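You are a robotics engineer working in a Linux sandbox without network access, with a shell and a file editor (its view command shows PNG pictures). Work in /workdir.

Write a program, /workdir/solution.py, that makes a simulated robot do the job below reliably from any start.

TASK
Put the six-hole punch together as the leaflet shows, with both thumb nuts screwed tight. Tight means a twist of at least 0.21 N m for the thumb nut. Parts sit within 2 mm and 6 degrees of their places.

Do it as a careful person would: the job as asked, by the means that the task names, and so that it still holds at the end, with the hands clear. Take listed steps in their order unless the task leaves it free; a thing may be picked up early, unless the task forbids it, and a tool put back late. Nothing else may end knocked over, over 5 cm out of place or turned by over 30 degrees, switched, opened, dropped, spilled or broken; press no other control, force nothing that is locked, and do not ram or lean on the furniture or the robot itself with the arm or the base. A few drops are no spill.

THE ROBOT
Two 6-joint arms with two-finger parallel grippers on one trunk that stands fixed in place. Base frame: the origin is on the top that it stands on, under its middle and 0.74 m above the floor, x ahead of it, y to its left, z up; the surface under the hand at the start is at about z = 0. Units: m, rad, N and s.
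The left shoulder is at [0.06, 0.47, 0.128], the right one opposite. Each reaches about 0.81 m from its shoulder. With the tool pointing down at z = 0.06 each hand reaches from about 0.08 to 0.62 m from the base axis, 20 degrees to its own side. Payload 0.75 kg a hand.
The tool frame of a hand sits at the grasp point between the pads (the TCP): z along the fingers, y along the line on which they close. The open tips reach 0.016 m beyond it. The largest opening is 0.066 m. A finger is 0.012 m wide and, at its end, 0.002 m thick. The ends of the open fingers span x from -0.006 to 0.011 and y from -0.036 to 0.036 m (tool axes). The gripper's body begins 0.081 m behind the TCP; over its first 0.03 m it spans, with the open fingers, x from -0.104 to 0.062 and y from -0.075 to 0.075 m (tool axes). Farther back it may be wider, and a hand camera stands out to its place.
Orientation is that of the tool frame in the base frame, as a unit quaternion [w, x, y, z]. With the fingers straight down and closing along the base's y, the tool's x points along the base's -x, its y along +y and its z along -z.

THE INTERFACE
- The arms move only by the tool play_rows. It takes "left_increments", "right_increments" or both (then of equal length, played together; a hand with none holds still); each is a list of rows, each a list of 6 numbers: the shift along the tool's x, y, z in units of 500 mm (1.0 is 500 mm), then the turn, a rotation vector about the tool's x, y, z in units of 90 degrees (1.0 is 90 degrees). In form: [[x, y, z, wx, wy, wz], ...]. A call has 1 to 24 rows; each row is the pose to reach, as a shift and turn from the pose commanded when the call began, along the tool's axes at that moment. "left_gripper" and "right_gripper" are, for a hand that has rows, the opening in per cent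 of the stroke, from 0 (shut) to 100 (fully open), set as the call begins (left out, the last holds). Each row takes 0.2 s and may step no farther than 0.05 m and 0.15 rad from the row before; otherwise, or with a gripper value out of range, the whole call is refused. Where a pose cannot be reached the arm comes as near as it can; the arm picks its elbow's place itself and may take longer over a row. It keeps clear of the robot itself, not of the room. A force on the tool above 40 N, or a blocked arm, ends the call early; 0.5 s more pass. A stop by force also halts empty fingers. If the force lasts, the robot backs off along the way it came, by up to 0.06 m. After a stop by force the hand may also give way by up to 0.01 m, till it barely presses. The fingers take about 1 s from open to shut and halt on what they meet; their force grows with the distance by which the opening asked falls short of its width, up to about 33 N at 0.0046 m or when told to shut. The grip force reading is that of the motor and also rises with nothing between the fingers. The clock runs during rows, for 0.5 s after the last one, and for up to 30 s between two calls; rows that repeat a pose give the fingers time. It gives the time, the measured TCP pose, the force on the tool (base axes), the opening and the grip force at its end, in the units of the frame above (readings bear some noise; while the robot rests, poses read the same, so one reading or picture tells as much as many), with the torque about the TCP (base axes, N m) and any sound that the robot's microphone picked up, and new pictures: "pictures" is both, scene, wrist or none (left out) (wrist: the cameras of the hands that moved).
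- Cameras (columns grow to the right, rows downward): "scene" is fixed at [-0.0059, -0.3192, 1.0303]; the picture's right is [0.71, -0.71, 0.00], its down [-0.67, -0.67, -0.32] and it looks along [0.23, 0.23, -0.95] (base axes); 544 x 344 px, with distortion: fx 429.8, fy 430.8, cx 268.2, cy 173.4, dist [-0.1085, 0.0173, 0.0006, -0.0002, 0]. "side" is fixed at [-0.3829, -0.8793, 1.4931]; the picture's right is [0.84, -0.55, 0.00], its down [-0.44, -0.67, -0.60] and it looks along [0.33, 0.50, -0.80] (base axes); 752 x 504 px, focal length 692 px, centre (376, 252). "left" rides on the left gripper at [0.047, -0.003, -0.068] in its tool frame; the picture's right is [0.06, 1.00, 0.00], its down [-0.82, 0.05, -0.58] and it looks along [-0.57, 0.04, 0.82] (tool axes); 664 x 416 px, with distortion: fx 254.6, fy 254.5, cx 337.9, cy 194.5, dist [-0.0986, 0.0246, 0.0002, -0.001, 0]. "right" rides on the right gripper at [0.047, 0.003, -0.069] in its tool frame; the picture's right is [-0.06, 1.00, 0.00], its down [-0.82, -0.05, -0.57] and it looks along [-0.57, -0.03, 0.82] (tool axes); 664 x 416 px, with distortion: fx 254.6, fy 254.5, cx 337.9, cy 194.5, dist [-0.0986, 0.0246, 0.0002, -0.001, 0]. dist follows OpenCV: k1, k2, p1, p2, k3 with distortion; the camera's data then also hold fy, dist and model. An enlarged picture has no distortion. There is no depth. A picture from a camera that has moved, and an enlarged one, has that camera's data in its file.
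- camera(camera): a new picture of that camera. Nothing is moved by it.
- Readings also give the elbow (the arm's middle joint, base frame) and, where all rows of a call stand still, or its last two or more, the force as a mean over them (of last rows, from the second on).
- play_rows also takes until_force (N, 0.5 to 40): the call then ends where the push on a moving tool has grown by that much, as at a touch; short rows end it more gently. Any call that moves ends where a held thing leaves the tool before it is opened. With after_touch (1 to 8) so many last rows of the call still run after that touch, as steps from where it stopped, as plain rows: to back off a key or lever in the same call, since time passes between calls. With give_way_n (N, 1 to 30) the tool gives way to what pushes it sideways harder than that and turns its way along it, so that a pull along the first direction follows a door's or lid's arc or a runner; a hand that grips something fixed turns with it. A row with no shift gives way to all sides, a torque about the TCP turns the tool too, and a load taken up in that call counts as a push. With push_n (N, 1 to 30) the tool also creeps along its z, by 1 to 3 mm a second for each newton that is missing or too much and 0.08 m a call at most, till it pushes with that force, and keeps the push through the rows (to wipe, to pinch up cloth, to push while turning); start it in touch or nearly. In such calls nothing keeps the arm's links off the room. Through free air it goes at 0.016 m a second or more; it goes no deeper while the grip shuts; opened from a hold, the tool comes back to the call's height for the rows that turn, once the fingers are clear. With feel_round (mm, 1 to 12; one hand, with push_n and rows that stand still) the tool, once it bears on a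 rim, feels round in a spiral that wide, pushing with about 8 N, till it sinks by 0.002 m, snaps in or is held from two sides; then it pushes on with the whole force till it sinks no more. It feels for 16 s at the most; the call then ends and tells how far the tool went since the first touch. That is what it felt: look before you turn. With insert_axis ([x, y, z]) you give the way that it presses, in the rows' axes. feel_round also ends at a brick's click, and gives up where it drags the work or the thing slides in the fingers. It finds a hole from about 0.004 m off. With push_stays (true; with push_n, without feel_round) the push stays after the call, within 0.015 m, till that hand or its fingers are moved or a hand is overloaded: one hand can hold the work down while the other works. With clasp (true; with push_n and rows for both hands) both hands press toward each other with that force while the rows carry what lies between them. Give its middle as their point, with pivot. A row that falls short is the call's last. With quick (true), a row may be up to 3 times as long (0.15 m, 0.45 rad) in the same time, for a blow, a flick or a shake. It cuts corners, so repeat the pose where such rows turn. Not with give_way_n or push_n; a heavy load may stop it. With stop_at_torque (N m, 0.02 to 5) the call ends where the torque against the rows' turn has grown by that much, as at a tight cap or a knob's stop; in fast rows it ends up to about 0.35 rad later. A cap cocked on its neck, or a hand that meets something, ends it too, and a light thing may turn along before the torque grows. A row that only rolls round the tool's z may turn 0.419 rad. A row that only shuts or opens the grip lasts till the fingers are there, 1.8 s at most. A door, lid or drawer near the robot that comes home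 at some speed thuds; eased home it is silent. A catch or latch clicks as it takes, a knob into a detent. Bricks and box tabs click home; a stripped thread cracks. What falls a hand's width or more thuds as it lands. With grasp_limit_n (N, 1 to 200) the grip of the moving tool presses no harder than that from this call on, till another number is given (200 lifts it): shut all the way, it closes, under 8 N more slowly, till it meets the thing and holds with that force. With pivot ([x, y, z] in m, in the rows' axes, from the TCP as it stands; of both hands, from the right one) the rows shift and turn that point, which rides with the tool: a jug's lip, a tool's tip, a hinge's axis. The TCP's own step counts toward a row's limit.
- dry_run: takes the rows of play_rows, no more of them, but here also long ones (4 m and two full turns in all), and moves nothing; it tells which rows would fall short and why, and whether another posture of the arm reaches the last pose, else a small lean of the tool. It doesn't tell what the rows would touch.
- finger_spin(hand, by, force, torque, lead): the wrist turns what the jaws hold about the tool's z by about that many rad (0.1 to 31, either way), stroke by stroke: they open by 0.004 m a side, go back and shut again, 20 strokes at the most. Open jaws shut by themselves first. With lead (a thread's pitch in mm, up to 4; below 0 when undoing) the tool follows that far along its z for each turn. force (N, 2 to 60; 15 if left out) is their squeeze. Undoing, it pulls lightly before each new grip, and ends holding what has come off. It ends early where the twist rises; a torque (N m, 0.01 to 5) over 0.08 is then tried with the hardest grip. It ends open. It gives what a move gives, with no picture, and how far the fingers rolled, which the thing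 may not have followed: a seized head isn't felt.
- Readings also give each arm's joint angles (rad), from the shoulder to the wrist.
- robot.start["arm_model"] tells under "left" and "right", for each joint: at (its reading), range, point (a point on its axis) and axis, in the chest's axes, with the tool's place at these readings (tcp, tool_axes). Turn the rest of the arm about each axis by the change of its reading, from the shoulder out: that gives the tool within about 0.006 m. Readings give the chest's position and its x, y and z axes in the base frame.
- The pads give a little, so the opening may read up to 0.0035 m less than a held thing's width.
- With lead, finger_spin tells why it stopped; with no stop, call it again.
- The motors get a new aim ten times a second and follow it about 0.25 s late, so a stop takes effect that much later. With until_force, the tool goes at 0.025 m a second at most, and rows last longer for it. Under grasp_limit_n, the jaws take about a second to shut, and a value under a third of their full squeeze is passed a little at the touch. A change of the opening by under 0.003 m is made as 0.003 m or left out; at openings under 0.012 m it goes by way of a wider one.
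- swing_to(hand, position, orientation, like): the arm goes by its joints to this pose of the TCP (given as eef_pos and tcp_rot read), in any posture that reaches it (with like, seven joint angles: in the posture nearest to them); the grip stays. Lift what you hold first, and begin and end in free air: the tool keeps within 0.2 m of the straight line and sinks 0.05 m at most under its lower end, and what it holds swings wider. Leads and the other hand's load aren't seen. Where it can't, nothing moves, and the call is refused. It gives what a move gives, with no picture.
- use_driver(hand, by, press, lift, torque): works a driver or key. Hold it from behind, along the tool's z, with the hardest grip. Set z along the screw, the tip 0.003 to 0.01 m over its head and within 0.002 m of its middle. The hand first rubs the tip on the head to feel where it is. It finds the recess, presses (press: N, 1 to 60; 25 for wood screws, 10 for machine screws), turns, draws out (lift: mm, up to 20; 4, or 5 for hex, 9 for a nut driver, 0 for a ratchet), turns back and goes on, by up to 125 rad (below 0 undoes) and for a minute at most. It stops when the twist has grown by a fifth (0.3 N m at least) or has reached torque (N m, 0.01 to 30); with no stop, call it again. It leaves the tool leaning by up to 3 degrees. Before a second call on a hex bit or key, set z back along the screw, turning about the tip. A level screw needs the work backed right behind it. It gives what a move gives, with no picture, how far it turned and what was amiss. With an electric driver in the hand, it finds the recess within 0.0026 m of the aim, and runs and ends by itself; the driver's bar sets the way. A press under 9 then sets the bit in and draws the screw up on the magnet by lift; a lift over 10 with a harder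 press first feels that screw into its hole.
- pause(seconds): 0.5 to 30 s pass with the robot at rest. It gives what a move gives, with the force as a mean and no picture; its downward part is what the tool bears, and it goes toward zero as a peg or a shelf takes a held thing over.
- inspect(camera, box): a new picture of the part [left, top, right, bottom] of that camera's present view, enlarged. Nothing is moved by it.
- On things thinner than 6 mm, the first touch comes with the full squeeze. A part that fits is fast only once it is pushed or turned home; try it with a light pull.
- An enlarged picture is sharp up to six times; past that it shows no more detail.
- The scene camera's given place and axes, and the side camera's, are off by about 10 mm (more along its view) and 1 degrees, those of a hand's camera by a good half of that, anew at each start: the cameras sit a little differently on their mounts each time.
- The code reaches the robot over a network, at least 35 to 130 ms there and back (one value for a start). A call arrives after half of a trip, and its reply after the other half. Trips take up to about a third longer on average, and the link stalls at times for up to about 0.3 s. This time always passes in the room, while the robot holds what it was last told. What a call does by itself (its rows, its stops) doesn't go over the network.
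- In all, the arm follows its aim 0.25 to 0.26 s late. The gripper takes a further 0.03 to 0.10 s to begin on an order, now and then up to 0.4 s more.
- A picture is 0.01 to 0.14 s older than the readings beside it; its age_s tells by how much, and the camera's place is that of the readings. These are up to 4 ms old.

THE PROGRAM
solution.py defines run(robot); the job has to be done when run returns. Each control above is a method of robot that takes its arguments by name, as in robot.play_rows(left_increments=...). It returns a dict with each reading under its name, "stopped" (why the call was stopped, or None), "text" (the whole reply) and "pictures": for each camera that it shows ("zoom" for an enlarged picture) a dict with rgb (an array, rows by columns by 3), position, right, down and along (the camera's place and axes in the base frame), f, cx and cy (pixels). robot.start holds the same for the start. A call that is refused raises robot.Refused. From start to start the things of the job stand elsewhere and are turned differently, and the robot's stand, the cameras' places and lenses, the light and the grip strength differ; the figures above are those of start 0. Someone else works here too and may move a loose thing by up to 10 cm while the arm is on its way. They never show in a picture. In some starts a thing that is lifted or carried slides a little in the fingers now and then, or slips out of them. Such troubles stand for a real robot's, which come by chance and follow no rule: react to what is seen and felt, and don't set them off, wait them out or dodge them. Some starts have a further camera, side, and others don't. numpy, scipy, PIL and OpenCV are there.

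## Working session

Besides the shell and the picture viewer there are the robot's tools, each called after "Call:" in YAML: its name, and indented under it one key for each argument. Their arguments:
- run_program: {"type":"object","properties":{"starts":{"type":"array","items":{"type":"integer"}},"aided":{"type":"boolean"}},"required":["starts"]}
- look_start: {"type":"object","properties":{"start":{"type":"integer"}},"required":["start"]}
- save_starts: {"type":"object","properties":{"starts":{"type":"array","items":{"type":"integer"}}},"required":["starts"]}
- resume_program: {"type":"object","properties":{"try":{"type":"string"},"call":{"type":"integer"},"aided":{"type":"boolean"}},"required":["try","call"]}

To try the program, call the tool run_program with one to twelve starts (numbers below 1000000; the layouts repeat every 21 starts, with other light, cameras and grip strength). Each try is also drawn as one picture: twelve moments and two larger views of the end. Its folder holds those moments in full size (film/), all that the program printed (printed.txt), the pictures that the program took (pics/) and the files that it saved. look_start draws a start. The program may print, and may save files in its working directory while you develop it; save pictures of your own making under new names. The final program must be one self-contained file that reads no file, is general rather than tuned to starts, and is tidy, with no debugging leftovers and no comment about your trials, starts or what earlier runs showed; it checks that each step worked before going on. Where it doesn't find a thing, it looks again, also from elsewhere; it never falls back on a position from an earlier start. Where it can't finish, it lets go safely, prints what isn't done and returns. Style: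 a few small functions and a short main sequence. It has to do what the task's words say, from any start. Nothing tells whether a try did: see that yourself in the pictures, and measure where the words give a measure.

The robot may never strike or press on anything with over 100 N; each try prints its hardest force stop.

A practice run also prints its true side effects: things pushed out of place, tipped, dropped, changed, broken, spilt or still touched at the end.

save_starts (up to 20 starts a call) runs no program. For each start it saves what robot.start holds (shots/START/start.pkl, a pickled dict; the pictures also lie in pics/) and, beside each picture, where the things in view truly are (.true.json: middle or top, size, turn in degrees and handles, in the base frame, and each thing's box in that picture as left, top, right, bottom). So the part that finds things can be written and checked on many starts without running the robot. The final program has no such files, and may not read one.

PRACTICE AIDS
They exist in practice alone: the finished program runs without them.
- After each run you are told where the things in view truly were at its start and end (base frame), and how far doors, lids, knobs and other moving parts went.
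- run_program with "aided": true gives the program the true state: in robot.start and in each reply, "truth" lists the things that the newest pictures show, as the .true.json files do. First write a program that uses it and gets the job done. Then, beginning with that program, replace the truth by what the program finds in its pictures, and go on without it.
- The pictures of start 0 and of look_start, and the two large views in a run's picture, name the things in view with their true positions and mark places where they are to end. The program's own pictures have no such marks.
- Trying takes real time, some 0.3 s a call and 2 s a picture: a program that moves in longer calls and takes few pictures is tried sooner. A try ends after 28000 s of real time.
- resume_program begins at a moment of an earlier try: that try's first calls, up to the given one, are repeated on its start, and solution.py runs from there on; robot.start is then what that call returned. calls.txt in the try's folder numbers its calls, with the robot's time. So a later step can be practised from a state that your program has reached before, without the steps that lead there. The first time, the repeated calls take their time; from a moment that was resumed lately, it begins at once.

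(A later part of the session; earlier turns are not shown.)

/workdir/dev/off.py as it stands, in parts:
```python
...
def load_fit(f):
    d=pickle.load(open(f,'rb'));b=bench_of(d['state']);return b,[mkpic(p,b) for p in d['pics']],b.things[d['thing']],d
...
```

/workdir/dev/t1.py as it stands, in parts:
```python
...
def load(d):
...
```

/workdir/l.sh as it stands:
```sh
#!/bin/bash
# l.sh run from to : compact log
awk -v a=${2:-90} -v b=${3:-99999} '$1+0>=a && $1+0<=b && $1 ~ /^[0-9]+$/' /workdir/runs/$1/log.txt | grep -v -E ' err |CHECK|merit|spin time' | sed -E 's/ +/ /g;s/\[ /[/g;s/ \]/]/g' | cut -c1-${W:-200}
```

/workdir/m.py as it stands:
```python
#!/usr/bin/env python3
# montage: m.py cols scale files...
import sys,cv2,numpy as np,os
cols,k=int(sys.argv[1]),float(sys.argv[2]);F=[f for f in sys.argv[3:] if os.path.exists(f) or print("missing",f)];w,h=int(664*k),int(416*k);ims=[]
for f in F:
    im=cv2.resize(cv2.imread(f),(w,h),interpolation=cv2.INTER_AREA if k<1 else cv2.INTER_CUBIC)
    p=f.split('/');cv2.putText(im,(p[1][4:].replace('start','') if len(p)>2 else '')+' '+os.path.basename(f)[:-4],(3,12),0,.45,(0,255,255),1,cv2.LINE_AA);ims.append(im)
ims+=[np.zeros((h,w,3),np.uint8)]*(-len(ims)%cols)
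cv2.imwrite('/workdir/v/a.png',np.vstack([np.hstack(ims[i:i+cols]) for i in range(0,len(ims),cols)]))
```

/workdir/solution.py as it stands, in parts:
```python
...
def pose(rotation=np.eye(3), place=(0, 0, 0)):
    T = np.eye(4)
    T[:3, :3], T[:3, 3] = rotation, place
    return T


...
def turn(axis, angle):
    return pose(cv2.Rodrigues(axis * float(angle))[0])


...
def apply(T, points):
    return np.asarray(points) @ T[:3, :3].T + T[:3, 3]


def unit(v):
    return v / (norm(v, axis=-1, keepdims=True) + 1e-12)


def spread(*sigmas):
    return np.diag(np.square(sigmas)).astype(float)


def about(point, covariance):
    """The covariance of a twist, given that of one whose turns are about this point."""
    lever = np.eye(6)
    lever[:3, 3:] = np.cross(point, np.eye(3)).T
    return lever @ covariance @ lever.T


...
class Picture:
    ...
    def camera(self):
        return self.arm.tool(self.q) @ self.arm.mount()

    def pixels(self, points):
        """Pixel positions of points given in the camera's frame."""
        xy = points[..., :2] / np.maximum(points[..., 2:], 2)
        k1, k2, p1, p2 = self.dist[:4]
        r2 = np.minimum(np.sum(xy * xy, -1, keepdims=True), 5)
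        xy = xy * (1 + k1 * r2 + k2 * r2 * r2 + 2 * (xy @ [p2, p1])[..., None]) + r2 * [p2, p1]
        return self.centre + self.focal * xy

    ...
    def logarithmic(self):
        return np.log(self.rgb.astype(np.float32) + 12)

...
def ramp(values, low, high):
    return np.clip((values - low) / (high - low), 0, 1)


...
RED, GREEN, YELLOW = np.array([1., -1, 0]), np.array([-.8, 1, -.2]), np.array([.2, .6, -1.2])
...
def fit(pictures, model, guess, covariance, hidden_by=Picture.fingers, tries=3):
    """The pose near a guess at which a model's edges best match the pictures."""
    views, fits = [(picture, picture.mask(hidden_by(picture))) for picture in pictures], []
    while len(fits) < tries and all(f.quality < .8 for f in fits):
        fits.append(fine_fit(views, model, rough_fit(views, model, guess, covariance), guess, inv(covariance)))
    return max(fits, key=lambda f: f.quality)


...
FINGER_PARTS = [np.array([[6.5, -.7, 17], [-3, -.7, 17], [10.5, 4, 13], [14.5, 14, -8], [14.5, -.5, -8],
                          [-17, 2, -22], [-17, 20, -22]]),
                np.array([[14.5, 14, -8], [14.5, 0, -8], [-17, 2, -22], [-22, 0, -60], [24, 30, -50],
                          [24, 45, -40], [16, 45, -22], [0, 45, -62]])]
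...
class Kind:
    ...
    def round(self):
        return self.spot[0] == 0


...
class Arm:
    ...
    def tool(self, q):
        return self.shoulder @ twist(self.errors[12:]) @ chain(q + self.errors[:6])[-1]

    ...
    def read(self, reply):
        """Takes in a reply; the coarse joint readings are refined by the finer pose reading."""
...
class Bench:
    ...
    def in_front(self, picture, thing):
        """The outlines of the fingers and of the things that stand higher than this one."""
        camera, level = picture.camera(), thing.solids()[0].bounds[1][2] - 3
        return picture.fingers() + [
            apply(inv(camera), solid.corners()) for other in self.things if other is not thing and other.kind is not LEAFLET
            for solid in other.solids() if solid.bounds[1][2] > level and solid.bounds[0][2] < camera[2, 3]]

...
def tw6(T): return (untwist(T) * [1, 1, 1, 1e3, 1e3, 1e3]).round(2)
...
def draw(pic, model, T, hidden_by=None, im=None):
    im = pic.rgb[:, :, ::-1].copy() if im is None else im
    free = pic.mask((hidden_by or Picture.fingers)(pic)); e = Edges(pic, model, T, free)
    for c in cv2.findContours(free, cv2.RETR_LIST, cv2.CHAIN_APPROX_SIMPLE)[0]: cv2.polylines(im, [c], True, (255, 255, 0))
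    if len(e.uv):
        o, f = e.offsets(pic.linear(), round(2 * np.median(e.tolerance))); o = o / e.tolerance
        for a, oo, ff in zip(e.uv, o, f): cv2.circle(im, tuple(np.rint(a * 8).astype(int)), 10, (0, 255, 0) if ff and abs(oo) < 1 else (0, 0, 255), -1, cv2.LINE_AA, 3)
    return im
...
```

View /workdir/runs/013_start2/film.png

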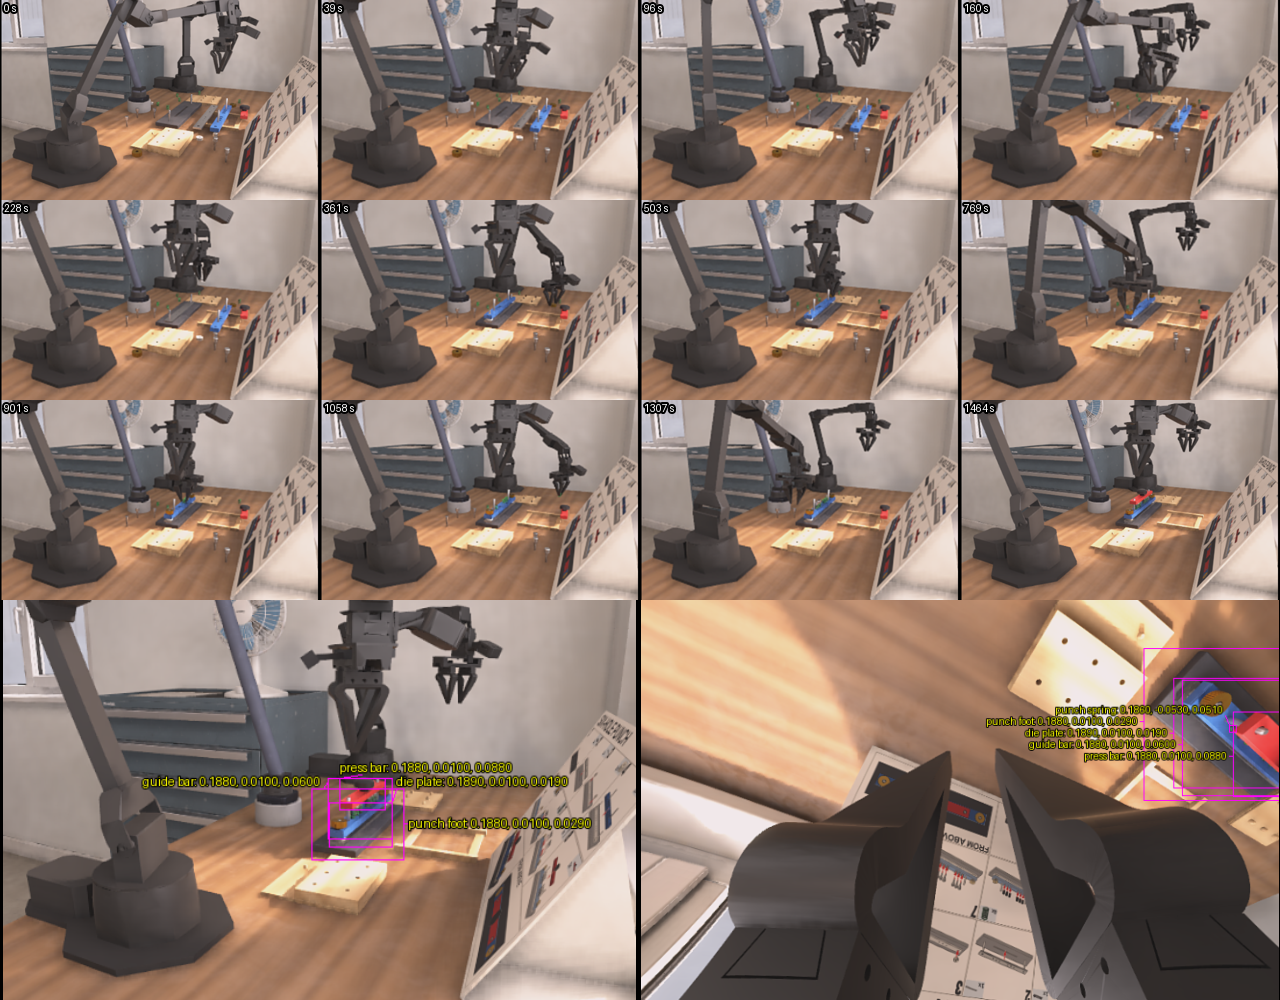

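```bash
cd /workdir && W=170 ./l.sh 013_start3 90 352 | grep -v -E "^ ?[0-9]+ (foot|die|guide|press|peg|pin|leaf|spring|thumb) "
```

```text
 96 spacer collar [-23 330 2]82 [17 -293 3]81
 96 leaflet [410 -302 -1 -2]91
 99 PLAN die plate right pick [228.1 19.8 12.3 92.5] pitch 0 to [127. -15. 16. 85.] open 42 3s 2
 101 fit die plate q 0.94 [-0.04 0.22 0.27 -0.02 0.39 0.44]
 104 settle 1 [-0.06 -0.27 -0.94] [-1. 1. -3.]
 105 grip 0 29.5 32.8
 108 fit die plate q 0.9 [-0.05 -0.11 -0.19 -0.37 -0.24 -1.45]
 108 fit foot q 0.8 [-0.31 0.28 0.54 0.05 0.55 -0.17]
 110 settle 1 [0.04 -0.07 0.01] [-8. -2. -1.]
 112 fit die plate q 0.85 [0.04 0. -0.08 -0.15 -7.91 -1.53]
 112 at [-0.4 -0.1 52.3 -0.1 -6.5 -3.1] [0.5, 1.0, -4.6]
 114 fit die plate q 0.88 [-0.12 0. 0.3 -0.14 1.49 -1.39]
 114 at [0.1 0.1 42.8 0. 4.4 -1.6] [0.5, 1.7, -1.9]
 117 fit die plate q 0.89 [0.1 0.01 -0.04 -0.21 -3.24 1.73]
 117 at [-0.2 -0.6 37.5 -0.1 4.3 -3.4] [0.0, -0.6, -4.8]
 119 fit die plate q 0.93 [0.05 -0.01 -0.02 -0.14 -2.08 -0.03]
 119 at [0.1 -0.1 16.7 0.2 1.1 -0.4] [-0.8, -2.1, -3.8]
 120 grip 35 34.6 0.1
 122 fit die plate q 0.93 [0.4 -0.19 0.14 -0.52 -0.77 2.98]
 125 PLAN spacer collar left pick [-23.1 330.3 2.4 -120.] pitch 0 to [138. 110. 22. -80.] open 34 5s 2
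 127 fit spacer collar q 0.8 [0.45 -0.96 -1.14 -0.21 -0.14 -0.]
 130 settle 1 [0.11 -0.58 0.9] [-4. 3. 2.]
 131 grip 0 20.9 32.7
 136 fit spacer collar q 0.75 [0.06 0.04 -0.03 -0.33 -1.04 0.]
 136 fit foot q 0.86 [-0.55 -0. 0.46 -0.14 -0.06 0.89]
 138 settle 1 [-0.01 -0.19 0.01] [7. 2. -3.]
 139 at [-0.5 0.1 54.4 -0.2 -13.8 -1.5] [-0.4, 2.4, -1.2]
 140 at [-0.2 0.4 39.6 -0.2 -4.1 -0.2] [1.1, 0.1, -0.5]
 141 at [-0.3 0.2 22. -0.2 -4.6 0.3] [0.1, 3.4, 1.1]
 142 grip 27 26.7 0.0
 144 fit spacer collar q 0.43 [0.17 0.11 -0.33 -1.86 -0.69 0.]
 145 grip 27 26.7 0.1
 146 SETBACK the spacer collar has not stayed in its place
 203 spacer collar [17 -293 2]80 [138 110 23]61
 203 leaflet [410 -302 -1 -2]91
 205 PLAN spacer collar left pick [138. 110. 23. -95.] pitch 0 to [138. 111. 22. -5.] open 34 3s 1
 207 fit spacer collar q 0.23 [-7.54 2.24 0. -0.07 -0. 0.]
 208 grip 27 26.7 0.1
 209 SETBACK the spacer collar is not where it was
 267 spacer collar [17 -293 1]83
 267 leaflet [410 -302 -1 -2]91
 270 PLAN spacer collar right pick [16.6 -292.8 1. 105.] pitch 0 to [116. -140. 22. 70.] open 34 5s 2
 272 fit spacer collar q 0.83 [-0.28 0.09 0.41 -0.1 -0.54 0.]
 276 settle 2 [-0.01 0.71 0.43] [6. -3. -7.]
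 277 grip 0 20.6 32.7
 281 fit spacer collar q 0.58 [0.15 -0.07 -0.08 -0.04 -5.39 -0.]
 281 fit spacer collar q 0.58 [0.14 -0.07 -0.07 -0.04 -5.61 -0.]
 281 fit foot q 0.87 [-0.32 0.11 0.37 -0.19 -0.05 -0.32]
 284 settle 2 [0.06 -0.11 0.12] [-9. 3. -3.]
 285 at [-0.1 -0.6 55.7 -0.1 -13. 0.2] [0.7, 1.0, 0.2]
 286 at [-0.4 0. 40.3 0.3 1.7 -1.1] [-0.1, 0.1, -0.3]
 287 at [0.1 -0.1 24. -0.1 4.5 1.4] [-0.9, -2.4, 0.4]
 288 grip 27 26.6 0.1
 290 fit spacer collar q 0.5 [0.57 -0.19 0.84 1.53 -3.58 0.]
 291 SETBACK no spacer collar is to be seen
 351 spacer collar [116 -141 22]F83
 351 leaflet [410 -302 -1 -2]91
 352 END
```

```bash
cd /workdir && ls runs/013_start3/fits | tr '\n' ' '; ./m.py 3 0.7 runs/013_start3/fits/{0135_spacer,0144_spacer,0207_spacer,0280_spacer,0290_spacer}.jpg runs/013_start3/fits/0136_foot.jpg 2>&1 | tail -1
```

```text
0101_die.jpg 0101_die.pkl 0108_die.jpg 0108_die.pkl 0108_foot.jpg 0108_foot.pkl 0112_die.jpg 0112_die.pkl 0114_die.jpg 0114_die.pkl 0117_die.jpg 0117_die.pkl 0119_die.jpg 0119_die.pkl 0122_die.jpg 0122_die.pkl 0127_spacer.jpg 0127_spacer.pkl 0135_foot.jpg 0135_foot.pkl 0136_spacer.jpg 0136_spacer.pkl 0144_spacer.jpg 0144_spacer.pkl 0207_spacer.jpg 0207_spacer.pkl 0272_spacer.jpg 0272_spacer.pkl 0280_foot.jpg 0280_foot.pkl 0281_spacer.jpg 0281_spacer.pkl 0290_spacer.jpg 0290_spacer.pkl missing runs/013_start3/fits/0136_foot.jpg
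```

```bash
cd /workdir && ./m.py 2 0.85 runs/013_start3/fits/{0136_spacer,0144_spacer,0207_spacer,0290_spacer}.jpg
```

```text
(no output)
```

View /workdir/v/a.png

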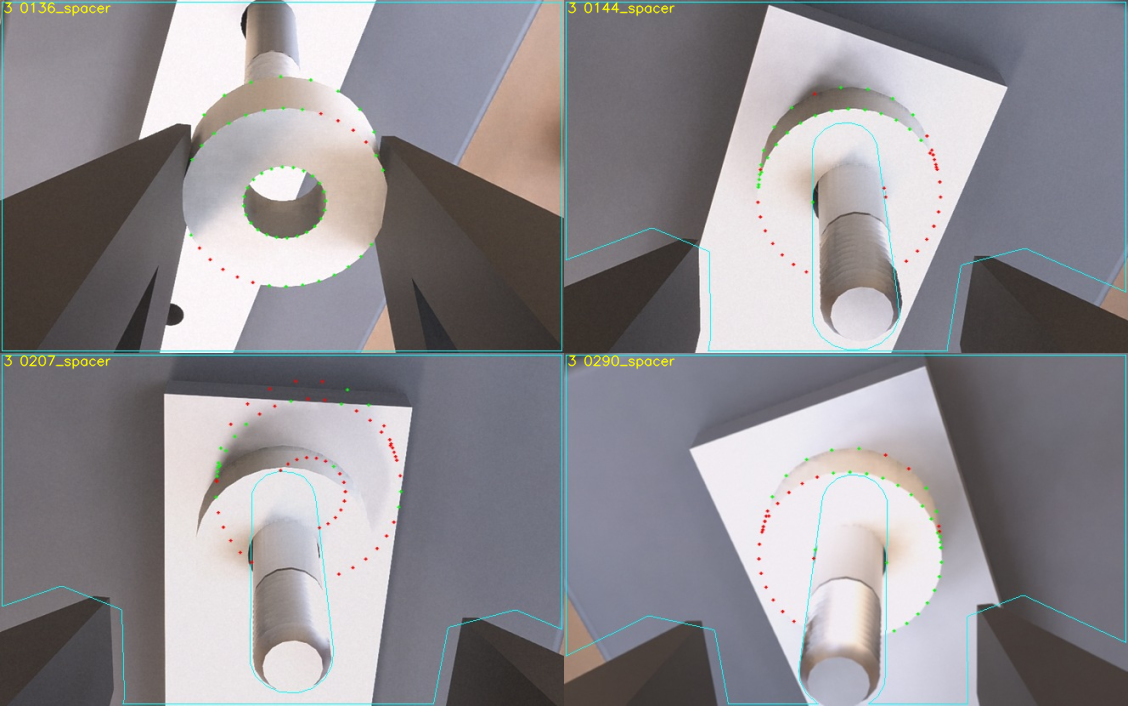

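```bash
cd /workdir && W=150 ./l.sh 013_start1 459 575 | grep -v -E "^ ?[0-9]+ (foot|die|guide|press|peg|pin|leaf|spacer|thumb) "; grep -E "^ 57[0-4]" runs/013_start1/log.txt | cut -c1-150; ls runs/013_start1/fits | grep jpg | tail -14 | tr '\n' ' '
```

```text
 460 grip 36 34.5 0.0
 463 PLAN spring left pick [37.7 305.5 0. -165.] pitch 0 to [163. 100. 41. -89.] open 25 1s 1
 465 fit spring q 0.76 [-0.31 0.69 0.29 1.38 0.63 0.]
 467 settle 0 [0.19 -0.38 0.55] [-2. -1. 5.]
 468 grip 0 11.1 29.2
 473 fit spring q 0.5 [-0.36 0.08 -0.04 0.17 1.75 0.]
 473 fit spring q 0.5 [0.19 0.11 -1.17 1.85 -24.68 0.]
 473 fit guide bar q 0.87 [-0.34 -0.23 0.26 -1.7 0.6 4.69]
 478 settle 3 [0.1 0.32 -0.05] [9. 3. 2.]
 479 at [-0.6 -0.4 10.8 0.1 -13.7 -3.9] [1.2, -1.3, -0.4]
 479 at [-0.6 -0.4 10.8 0.1 -13.7 -3.9] [1.2, -1.3, -0.4]
 480 grip 18 18.0 0.0
 482 fit spring q 0.63 [-0.7 -0.47 0.37 2.43 -4.71 0.]
 484 PLAN spring left pick [354.4 228.4 0.6 -45.] pitch 0 to [162. 82. 41. -89.] open 25 1s 1
 486 fit spring q 0.76 [0.36 -0.03 -0.7 -1.09 -0.51 0.]
 488 settle 0 [-0.04 0.05 0.68] [-0. -1. 0.]
 489 grip 0 11.1 29.0
 493 fit spring q 0.45 [0.84 -0.04 -0.53 0.26 -14.77 -0.]
 493 fit spring q 0.55 [1.11 0.07 -0.75 1.23 -37.18 -0.]
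 493 fit guide bar q 0.9 [0.17 0.06 0.29 2.46 1.53 0.68]
 500 settle 5 [-0.26 0.18 -0.06] [10. 4. 3.]
 501 at [0. 0. 12. 0.1 -12.3 -3.9] [-0.8, 1.4, -0.6]
 501 at [0. 0. 12. 0.1 -12.3 -3.9] [-0.8, 1.4, -0.6]
 502 grip 18 18.0 0.1
 504 fit spring q 0.2 [1.51 -1.12 -0.57 -16.78 5.35 0.01]
 505 grip 18 18.0 0.0
 506 SETBACK the spring has not stayed in its place
 563 spring [162 100 41]F89 [469 31 0]76 [60 148 2]69 [542 14 6]L67 [162 62 50]L63 [465 205 0]84
 563 leaflet [468 -330 0 -1]90
 565 PLAN spring left pick [162.4 62.3 49.9 -59.5] pitch 45 to [360. 340. 0. -15.] open 25 1s 1
 568 fit spring q 0.62 [0.01 -0.45 -0.59 -15.3 1.62 -0.]
 573 grip 18 18.4 0.2
 574 SETBACK the left hand is blocked
 570     err [-1.63  1.15 -3.43  0.54  0.31 -0.18]
 571     err [-1.35  0.9  -3.21  0.46  0.18 -0.27]
 572     err [-1.46  1.65 -3.9   0.39  0.4   0.05]
 573   grip 18 18.4 0.2
 574 SETBACK the left hand is blocked
0396_thumb.jpg 0418_foot.jpg 0418_thumb.jpg 0436_foot.jpg 0436_thumb.jpg 0465_spring.jpg 0472_guide.jpg 0473_spring.jpg 0482_spring.jpg 0486_spring.jpg 0492_guide.jpg 0493_spring.jpg 0504_spring.jpg 0568_spring.jpg 
```

```bash
cd /workdir && W=150 ./l.sh 013_start7 505 546 | grep -v -E "^ ?[0-9]+ (foot|die|guide|press|peg|pin|leaf|spacer|thumb) "; awk '$1>=700 && $1<=715' runs/013_start7/log.txt | cut -c1-150; echo; awk '$1>=700 && $1<=719' runs/013_start9/log.txt | cut -c1-150;  W=150 ./l.sh 013_start9 185 202
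```

```text
 509 settle 7 [0.21 -0.08 0.2] [24. 2. -0.]
 510 at [-0.8 0. 12.3 0. -30.5 -1.] [-0.7, 2.9, -0.6]
 512 at [1.5 1.9 14.8 0.2 7.8 4.8] [0.6, -0.3, 6.6]
 514 at [-0.6 0.8 13.4 0.2 2. 0.3] [-0.7, 2.7, -1.3]
 516 at [-0.4 -0.6 13.3 0. 1.5 0.1] [-0.4, 0.4, -0.1]
 520 fit spring q 0.38 [-0.45 0.06 0.65 0.14 9. 0.]
 520 fit spring q 0.48 [-1.96 -0.12 1.75 -0.53 54.67 -0.]
 520 fit guide bar q 0.91 [0.09 0.12 0.37 -1.6 -0.12 1.98]
 527 settle 5 [0.18 -0.11 0.18] [17. 2. 0.]
 528 at [-0.1 0.1 12.9 0. -19.4 -0.7] [-0.3, 0.3, 0.2]
 530 at [1.5 1. 12.4 0.2 6.5 3.6] [0.2, -1.6, 3.0]
 532 at [-0.1 -0.1 12.8 0.2 6. -3.8] [-1.2, 2.4, -1.0]
 534 at [0.3 -0.2 12.5 0.1 5.6 0.3] [-0.5, -0.2, -1.4]
 538 fit spring q 0.43 [-0.25 -0.04 0.32 0.24 7.06 -0.]
 538 fit spring q 0.57 [-1.46 -0.21 1.04 -0.96 49.05 -0.]
 540 settle 1 [-0.28 -0.61 0.24] [15. 15. 3.]
 542 grip 18 17.9 0.0
 544 grip 18 17.9 0.0
 545 SETBACK the spring does not go in
 700     err [-0.7   0.62  0.   -0.2   0.04 -0.07]
 700   settle 1 [ 0.25 -0.22  0.05] [ 4. -1.  3.]
 701   at [ 0.6  0.3 11.1  0.2 -3.5  2.4] [0.3, -0.5, -1.3]
 701   at [ 0.6  0.3 11.1  0.2 -3.5  2.4] [0.3, -0.5, -1.3]
 702   grip 18 18.6 0.0
 704   fit spring q 0.62 [ -0.45  -0.12   0.11  -4.36 -24.01  -0.01]
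 705 CHECKPOINT 1379.7
 705 merit 6.26
 706 PLAN spring left pick [459.2 138.9  -0.5 -60. ] pitch 0 to [192.  40.  41. -99.] open 25 1s 1
 708   fit spring q 0.75 [-0.71 -0.11  0.06  0.18  0.28  0.  ]
 710     err [ 1.09 -0.28  0.33 -0.06  0.01 -0.03]
 711     err [-0.32  0.73 -1.18  0.02  0.19 -0.01]
 712     err [ 1.96 -1.38  3.02 -0.48 -0.46  0.15]
 713   grip 18 18.6 0.0
 714 SETBACK the left hand is blocked

 700     err [ 0.08  4.66 -0.    0.75 -0.25 -0.01]
 701     err [-0.84  0.78 -0.    0.54 -0.1   0.02]
 701   settle 1 [ 0.31 -0.29 -0.09] [-11.   2.  -1.]
 702   at [ -0.3   0.   10.5  -0.1 -10.    4.1] [-0.3, 0.1, 0.6]
 704   at [ 0.5  0.7  8.1  0.2  2.6 -1.1] [-0.3, 0.1, -0.9]
 705   at [ 0.7  0.1  2.5  0.2  2.3 -2.6] [0.5, 0.7, 5.3]
 706   grip 19 18.5 0.1
 708   fit pin q 0.69 [ 0.37  0.12  1.28 -6.03 -0.28 -0.  ]
 709 CHECKPOINT 1391.3
 709 merit 5.33
 710 PLAN pin right pick [  86.9 -325.2    1.1  105. ] pitch 0 to [198. -61.  31.  89.] open 26 2s 1
 712   fit pin q 0.53 [-0.37  0.34 -0.18 -2.68  0.03 -0.  ]
 714     err [-0.01  0.23 -5.62 -0.6   0.11  0.09]
 715     err [ 0.83  3.64 -5.62  0.21 -0.05  0.13]
 716     err [ 1.55  5.93 -5.17  0.58 -0.19  0.02]
 717   grip 19 18.5 0.1
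 718 SETBACK the right hand is blocked
 186 fit guide bar q 0.79 [2.7 0.05 0.16 -0.19 -10.08 -1.93]
 186 fit foot q 0.33 [-0. -0.24 0.02 0. -0.02 -0.74]
 189 fit guide bar q 0.78 [0.06 0.02 -0.05 2.49 -0.09 -0.07]
 196 settle 6 [-0.21 -0.2 -0.31] [-20. 4. -4.]
 198 grip 35 34.8 0.1
 200 grip 35 34.8 0.1
 201 SETBACK the foot is not where it was
```

```bash
cd /workdir && ls runs/013_start7/fits | grep jpg | awk -F_ '$1>480 && $1<545' | tr '\n' ' '; ./m.py 3 0.66 runs/013_start1/fits/{0473_spring,0493_spring,0504_spring,0568_spring}.jpg runs/013_start7/fits/{0520_spring,0538_spring,0708_spring}.jpg runs/013_start9/fits/{0712_pin,0186_foot}.jpg
```

```text
0486_guide.jpg 0487_spring.jpg 0499_guide.jpg 0500_spring.jpg 0519_guide.jpg 0520_spring.jpg 0538_spring.jpg 
```

View /workdir/v/a.png

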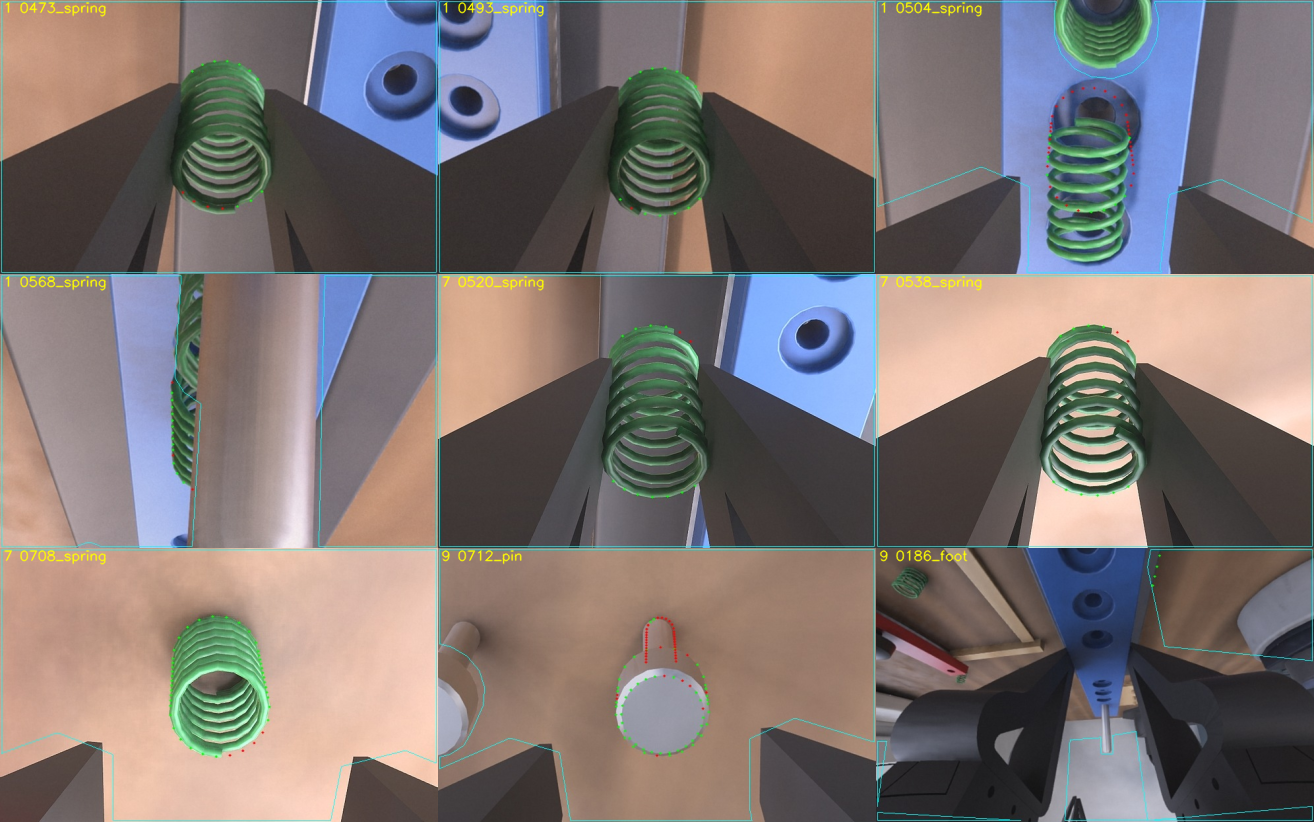

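```bash
cd /workdir && export OMP_NUM_THREADS=1; cat dev/mv.py dev/off.py; python3 dev/mv.py 013_start9 710 717; python3 dev/mv.py 013_start7 708 713; W=200 ./l.sh 013_start9 770 800 | head -24; python3 -c "
import json;d=json.load(open('shots/3/pics/000_scene.true.json'));print(str(d)[:900])"
```

```text
# mv.py run from to : commanded vs reached
exec(open('/workdir/solution.py').read());exec(open('/workdir/dev/off.py').read())
def moves(run):
    with open(f'/workdir/runs/{run}/moves.pkl','rb') as f:
        while 1:
            try: yield pickle.load(f)
            except EOFError: return
if __name__=='__main__':
  for c,side,q0,c0,path,q,op,t in moves(sys.argv[1]):
    if int(sys.argv[2])<=c<=int(sys.argv[3]):
        S=shift(60,470*(1 if side=='left' else -1),128);T=S@chain(q)[-1]
        print(c,side[0],len(path),'cmd',path[-1],'q-c',((q-path[-1]-slack(q)[0])*1000).round(),'tcp',T[:3,3].round(1),'cmdz %.1f'%(S@chain(path[-1])[-1])[2,3],op)
# offline helpers; exec after solution.py (dev build)
import glob,json
def mkpic(d,b):
    p=Picture.__new__(Picture);p.__dict__.update(d);p.rgb=cv2.imdecode(d['png'],1);p.arm=b.arms[d['side']=='right'];return p
class R0:
    start=pickle.load(open('/workdir/shots/0/start.pkl','rb'))
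def bench_of(s,robot=None):
    b=Bench(robot or R0());restore(b,s);return b
def load_survey(run):
    d=pickle.load(open(f'/workdir/runs/{run}/survey.pkl','rb'));b=bench_of(d['state']);return b,[[mkpic(p,b) for p in l] for l in d['pics']]
def load_fit(f):
    d=pickle.load(open(f,'rb'));b=bench_of(d['state']);return b,[mkpic(p,b) for p in d['pics']],b.things[d['thing']],d
def detected(run):
    f=f'/workdir/runs/{run}/detected.pkl'
    if not os.path.exists(f):
        b,(fi,cl,wi)=load_survey(run);b.calibrate(fi,cl,wi);b.find_parts(wi);pickle.dump(state(b),open(f,'wb'))
    return pickle.load(open(f,'rb'))
711 r 17 cmd [ 1.36 -0.6   2.62  0.02  1.15 -0.43] q-c [ -5. -10.   4.  -2.  -0.  -7.] tcp [  87.5 -332.2   77. ] cmdz 78.7 25.5
713 r 6 cmd [ 1.36 -0.56  2.67  0.02  1.06 -0.43] q-c [  1. -10.   5.   0.  -2.  -5.] tcp [  86.1 -333.    58.7] cmdz 60.6 25.5
714 r 6 cmd [ 1.36 -0.52  2.7   0.02  0.99 -0.43] q-c [ -1. -28.  -6.   0.  25.   1.] tcp [  86.6 -333.    50.2] cmdz 46.7 25.5
715 r 5 cmd [ 1.36 -0.54  2.7   0.02  1.01 -0.43] q-c [ 0. -9. -4. -0. 21.  2.] tcp [  86.  -335.6   50.2] cmdz 49.9 25.5
716 r 5 cmd [ 1.36 -0.54  2.7   0.02  1.02 -0.43] q-c [ -0. -10.   2.   1.  18.  -2.] tcp [  85.4 -337.3   49.7] cmdz 50.7 25.5
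717 r 4 cmd [ 1.36 -0.54  2.7   0.02  1.02 -0.43] q-c [  0. -10.   1.   1.  19.  10.] tcp [  85.4 -337.2   50. ] cmdz 50.7 18.5
709 l 8 cmd [-0.7   0.65  1.19  0.01  1.26  0.35] q-c [ 2.  5. -4. -1. -0.  2.] tcp [462.  134.1  36.4] cmdz 52.6 25.4
710 l 8 cmd [-0.7   0.66  1.21  0.01  1.22  0.35] q-c [-1. -2.  5.  1. -2. -2.] tcp [459.9 134.1  23.4] cmdz 38.6 25.4
711 l 5 cmd [-0.7   0.66  1.21  0.01  1.22  0.35] q-c [-1.  1. -6.  1.  4. -0.] tcp [461.  133.3  24.9] cmdz 38.6 25.4
712 l 5 cmd [-0.7   0.67  1.21  0.01  1.23  0.35] q-c [-0.  4.  3. -1.  2.  3.] tcp [459.3 134.9  20.7] cmdz 38.7 25.4
713 l 4 cmd [-0.7   0.67  1.21  0.01  1.23  0.35] q-c [-0.  3.  4.  2. -2.  4.] tcp [460.  134.8  20.9] cmdz 38.7 18.599999999999998
 773 foot [199 -36 0 -91]F100
 773 die plate [199 -36 16 89]F98
 773 guide bar [199 -36 30 89]F95
 773 press bar [403 -36 13 -89]89
 773 spacer collar [196 -162 22]F92 [201 90 22]F88
 773 thumb nut [201 90 44]F87 [196 -162 45]F84
 773 spring [198 -100 41]F94 [200 28 41]F93 [200 8 41]F93 [199 -10 41]F90 [198 -80 41]F87 [198 -62 41]F81
 773 pin [198 -100 31]F83 [198 -80 31]F73 [357 -287 3]73 [51 -204 1]67 [87 -326 1]62 [123 -318 1]60
 773 peg board [139 252 0 8]81
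 773 pin block [233 -286 1 3]95
 773 leaflet [477 -317 0 2]78
 776 PLAN pin right pick [357.4 -287.2 2.7 -0.] pitch 0 to [200. 28. 31. 74.] open 26 4s 2
 778 fit pin q 0.61 [0.53 -0.23 -0.91 -0.37 1.09 -0.]
 780 settle 0 [0.33 -0.26 -0.64] [2. -3. 2.]
 781 grip 0 12.5 30.3
 786 fit pin q 0.64 [-0.14 0.36 -0.21 5.18 -0.81 -0.]
 786 fit guide bar q 0.8 [-0.5 0.87 0.12 -3.12 -0.56 0.04]
 791 settle 2 [-0.02 -0.26 -0.05] [-7. 0. -4.]
 792 at [-0.3 -0.1 6.8 -0.2 -11.4 -1.8] [1.4, 5.0, 0.9]
 793 at [0.7 0. 1.4 -0.1 1.5 -0.9] [0.6, 1.3, 0.5]
 794 grip 19 18.5 0.0
 796 fit pin q 0.61 [-0.24 -0.11 0.05 4.06 28.31 0.01]
 798 PLAN pin right pick [51. -203.5 1.4 60.] pitch 10 to [198. -62. 31. 89.] open 26 2s 1
 800 fit pin q 0.58 [-0.09 1.01 -0.62 -0.59 -0.07 0.]
{'time_s': 0.0, 'things': [{'name': 'punch foot', 'centre': [0.128, -0.015, 0.029], 'size': [0.31, 0.086, 0.058], 'yaw': -95.0, 'tilt': 0, 'foot_top_z': [0.0, 0.058], 'box': [166, 200, 293, 248]}, {'name': 'die plate', 'centre': [0.228, 0.021, 0.015], 'size': [0.284, 0.03, 0.006], 'yaw': -87.0, 'tilt': 0, 'foot_top_z': [0.012, 0.018], 'box': [163, 178, 273, 192]}, {'name': 'guide bar', 'centre': [0.286, 0.024, 0.042], 'size': [0.284, 0.03, 0.059], 'yaw': -87.0, 'tilt': 0, 'foot_top_z': [0.012, 0.071], 'box': [163, 154, 273, 170]}, {'name': 'press bar', 'centre': [0.341, 0.026, 0.03], 'size': [0.19, 0.04, 0.035], 'yaw': -87.0, 'tilt': 0, 'foot_top_z': [0.012, 0.047], 'box': [182, 132, 254, 149]}, {'name': 'punch spring', 'centre': [0.443, 0.073, 0.01], 'size': [0.013, 0.013, 0.02], 'yaw': -12.0, 'tilt': 0, 'foot_top_z': [0.0, 0.02]}, {'name': 'punch spring', 'centre': [0.159, 0.303, 0.02]
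```

```bash
cd /workdir && export OMP_NUM_THREADS=1; grep -E "PLAN pin" runs/013_start9/log.txt | cut -c1-120; cat > dev/s1.py <<'E'
exec(open('/workdir/solution.py').read());exec(open('/workdir/dev/off.py').read())
ims=[]
for f in ['013_start1/fits/0504_spring','013_start1/fits/0493_spring','013_start7/fits/0538_spring','013_start7/fits/0708_spring']:
    b,P,t,d=load_fit(f'/workdir/runs/{f}.pkl');p=P[0];print(p.focal,p.size)
    im=p.rgb[:,:,::-1];uv=p.pixels(apply(inv(p.camera())@d['pose'],Z*10)).astype(int)
    if '0504' in f: uv=np.array([325,290])
    x0,y0=np.clip(uv[0]-110,0,444),np.clip(uv[1]-150,0,116)
    ims.append(cv2.resize(im[y0:y0+300,x0:x0+220],None,fx=1.6,fy=1.6,interpolation=cv2.INTER_CUBIC))
cv2.imwrite('/workdir/v/a.png',np.hstack(ims))
E
python3 dev/s1.py
```

```text
 668 PLAN pin right pick [ 348.6 -331.1    2.1   15. ] pitch 10 to [ 197. -100.   31.   89.] open 26 6s 2
 689 PLAN pin right pick [ 358.7 -235.4    0.1   45. ] pitch 0 to [197. -81.  31. 104.] open 26 2s 1
 710 PLAN pin right pick [  86.9 -325.2    1.1  105. ] pitch 0 to [198. -61.  31.  89.] open 26 2s 1
 776 PLAN pin right pick [ 357.4 -287.2    2.7   -0. ] pitch 0 to [200.  28.  31.  74.] open 26 4s 2
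 798 PLAN pin right pick [  51.  -203.5    1.4   60. ] pitch 10 to [198. -62.  31.  89.] open 26 2s 1
 825 PLAN pin right pick [  87.3 -325.5    0.8   90. ] pitch 20 to [200.   8.  31. -61.] open 26 2s 1
 850 PLAN pin right pick [ 123.4 -318.4    0.6  105. ] pitch 0 to [199. -10.  31.  89.] open 26 2s 1
[1226.4 1226.4] [664 415]
[1071.5 1071.5] [664 415]
[929.5 929.5] [664 415]
[1163.2 1163.2] [664 415]Traceback (most recent call last):
  File "/workdir/dev/s1.py", line 9, in <module>
    cv2.imwrite('/workdir/v/a.png',np.hstack(ims))
                                   ~~~~~~~~~^^^^^
    return _nx.concatenate(arrs, 1, dtype=dtype, casting=casting)
           ~~~~~~~~~~~~~~~^^^^^^^^^^^^^^^^^^^^^^^^^^^^^^^^^^^^^^^
ValueError: all the input array dimensions except for the concatenation axis must match exactly, but along dimension 0, the array at index 0 has size 478 and the array at index 1 has size 480
```

View /workdir/v/a.png

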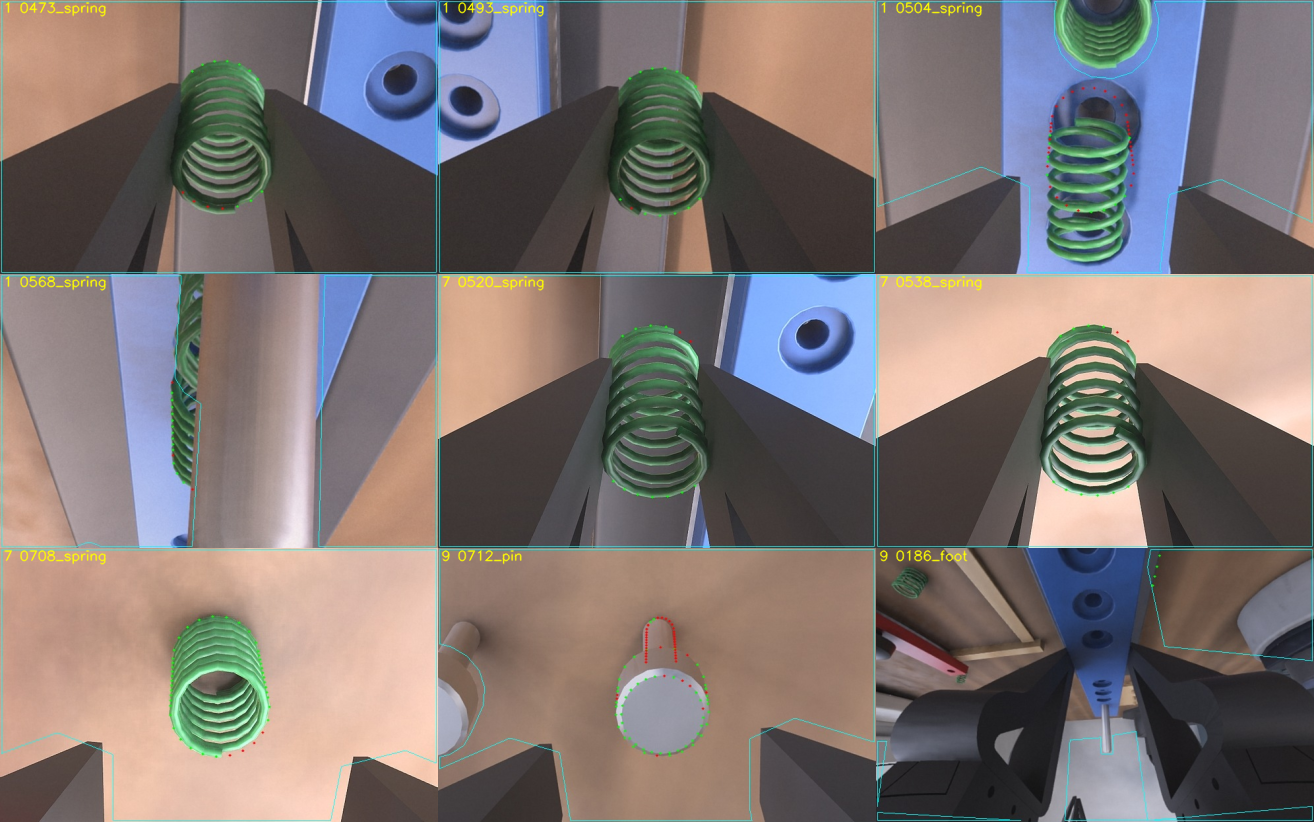

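```bash
cd /workdir && export OMP_NUM_THREADS=1; sed -i 's/,0,116)/,0,115)/' dev/s1.py && python3 dev/s1.py && echo ok
```

```text
[1226.4 1226.4] [664 415]
[1071.5 1071.5] [664 415]
[929.5 929.5] [664 415]
[1163.2 1163.2] [664 415]
ok
```

View /workdir/v/a.png

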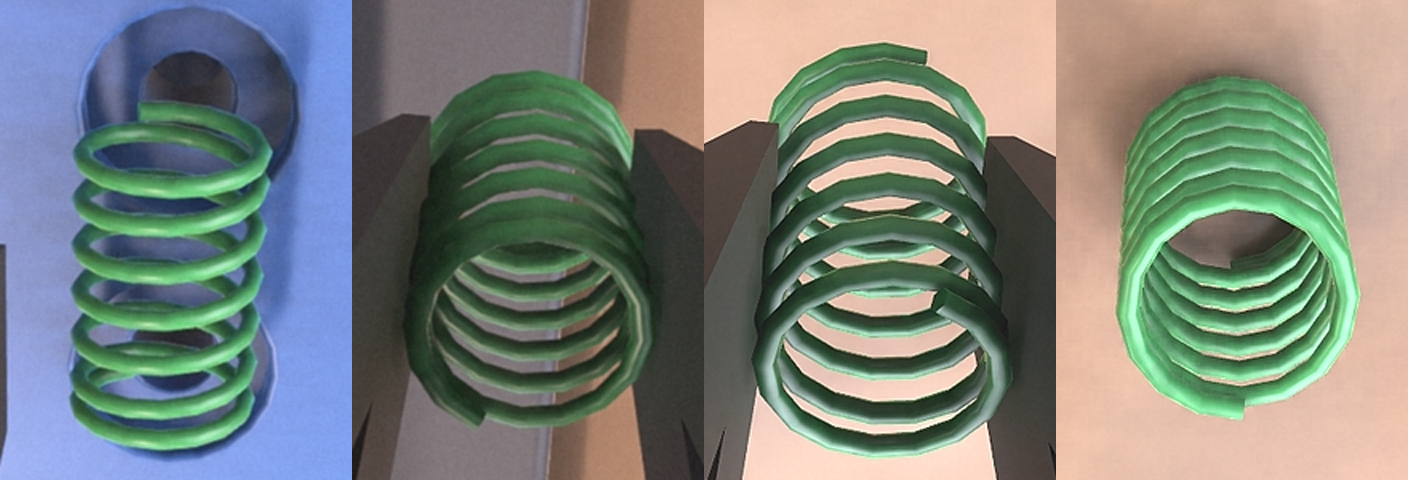

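```bash
cd /workdir && export OMP_NUM_THREADS=1; cat > dev/s2.py <<'E'
exec(open('/workdir/solution.py').read());exec(open('/workdir/dev/off.py').read())
PAR=dict(R=5.72,r=.72,flat=.5,z0=.72,z1=19.28,hand=1)
def coil(eye,P=PAR):
    t=np.linspace(0,7,7*14+1);c=np.c_[P['R']*np.cos(2*np.pi*t),P['hand']*P['R']*np.sin(2*np.pi*t),np.interp(t,(P['flat'],7-P['flat']),(P['z0'],P['z1']))]
    mid,tan=(c[1:]+c[:-1])/2,unit(np.diff(c,axis=0))
    wire=np.vstack([c[:-1]+k/4*np.diff(c,axis=0) for k in range(4)])-eye
    side=unit(np.cross(tan,eye-mid));E=[]
    for s in (1,-1):
        rays=unit(mid+s*(P['r']+.3)*side-eye)
        free=(np.sum(wire**2,1)-(rays@wire.T)**2).min(1)>(P['r']+.15)**2
        E.append(np.c_[mid+s*P['r']*side,s*tan,np.tile(GREEN,(len(mid),1))][free])
    return np.vstack(E)
def greens(p):
    image = cv2.GaussianBlur(p.logarithmic(), (0, 0), .7)
    g = ramp(image @ np.float32(GREEN) - .5 * np.maximum(image[..., 2] - image[..., 1], 0), .05, .3)
    f=copy(p);f.rgb=np.uint8(100 + g[..., None] * [-50, 50, 0]);return f
def setup(f):
    b,P,t,d=load_fit(f);p=P[0];held=d['held'];out=b.in_front(p,t)[0 if held is None else 2*len(FINGER_PARTS):]
    return b,p,t,d,out
def model_for(p,T,held,P=PAR):
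    if held is None: return lambda eye:coil(eye,P)
    H=inv(p.arm.tool(p.q))@T
    def m(eye):
        e=coil(eye,P);return e[abs(apply(H,e[:,:3])[:,1])<p.opening/2-.3]
    return m
if __name__=='__main__':
  ims=[]
  for f in ['013_start1/fits/0473_spring','013_start1/fits/0493_spring','013_start7/fits/0538_spring','013_start7/fits/0708_spring']:
    b,p,t,d,out=setup(f'/workdir/runs/{f}.pkl');g=greens(p)
    for hand in (1,-1):
        PAR['hand']=hand;t0=time.time()
        cov=about(Z*13,spread(1.5,.5,1.5,.02,.15,.2));R=[]
        for yaw in np.arange(14)*np.pi/7:
            T=d['pose']@turn(Z,yaw);C=turn(Z,yaw)[:3,:3];C=np.kron(np.eye(2),C.T);m=model_for(p,T,d['held'])
            R.append((fit([g],m,T,C@cov@C.T,lambda _:out,tries=1),m,yaw))
        F,m,yaw=max(R,key=lambda r:r[0].quality)
        print(f,hand,np.array([r[0].quality for r in R]),tw6(inv(t.pose)@F.pose@turn(Z,-yaw)),round(time.time()-t0,1))
        im=draw(g,m,F.pose,lambda _:out,(p.rgb[:,:,::-1]*.6+g.rgb*.4).astype(np.uint8));uv=p.pixels(apply(inv(p.camera())@d['pose'],Z*10)).astype(int)
        x0,y0=np.clip(uv[0]-110,0,444),np.clip(uv[1]-150,0,115);ims.append(cv2.resize(im[y0:y0+300,x0:x0+220],None,fx=1.5,fy=1.5))
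  cv2.imwrite('/workdir/v/a.png',np.vstack([np.hstack(ims[::2]),np.hstack(ims[1::2])]))
E
python3 dev/s2.py
```

```text
013_start1/fits/0473_spring 1 [0.44 0.5  0.44 0.47 0.44 0.41 0.38 0.3  0.31 0.37 0.31 0.33 0.31 0.27] [  0.13   0.18  -0.7  -10.5   -6.84  -1.22] 0.4
013_start1/fits/0473_spring -1 [0.38 0.35 0.38 0.38 0.38 0.38 0.25 0.25 0.38 0.44 0.44 0.44 0.44 0.38] [ 0.2   0.2  -0.83 -6.85 -7.63 -0.09] 0.4
013_start1/fits/0493_spring 1 [0.38 0.45 0.35 0.3  0.42 0.35 0.35 0.4  0.44 0.44 0.44 0.44 0.44 0.44] [  1.19   0.15  -0.16  -2.13 -90.35 -13.59] 0.4
013_start1/fits/0493_spring -1 [0.39 0.31 0.44 0.44 0.44 0.44 0.38 0.37 0.3  0.4  0.42 0.37 0.35 0.35] [ 0.81  0.33 -0.38  6.86  6.98  3.37] 0.4
013_start7/fits/0538_spring 1 [0.4  0.36 0.44 0.42 0.38 0.32 0.45 0.4  0.42 0.43 0.41 0.38 0.43 0.41] [ -0.62  -0.09  -1.18   0.8  128.24  50.92] 0.5
013_start7/fits/0538_spring -1 [0.33 0.42 0.31 0.38 0.38 0.43 0.41 0.37 0.4  0.38 0.49 0.47 0.43 0.33] [ -0.48   0.16  -1.63   1.71 134.41  65.87] 0.5
013_start7/fits/0708_spring 1 [0.76 0.76 0.72 0.68 0.58 0.63 0.63 0.54 0.56 0.54 0.57 0.63 0.64 0.73] [ -0.43  -0.07  -0.48   2.24 -12.02 -22.06] 0.4
013_start7/fits/0708_spring -1 [0.57 0.58 0.63 0.67 0.57 0.65 0.62 0.59 0.61 0.66 0.63 0.61 0.64 0.59] [ -0.63   0.    -0.21   3.95 -16.82  22.79] 0.4
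```

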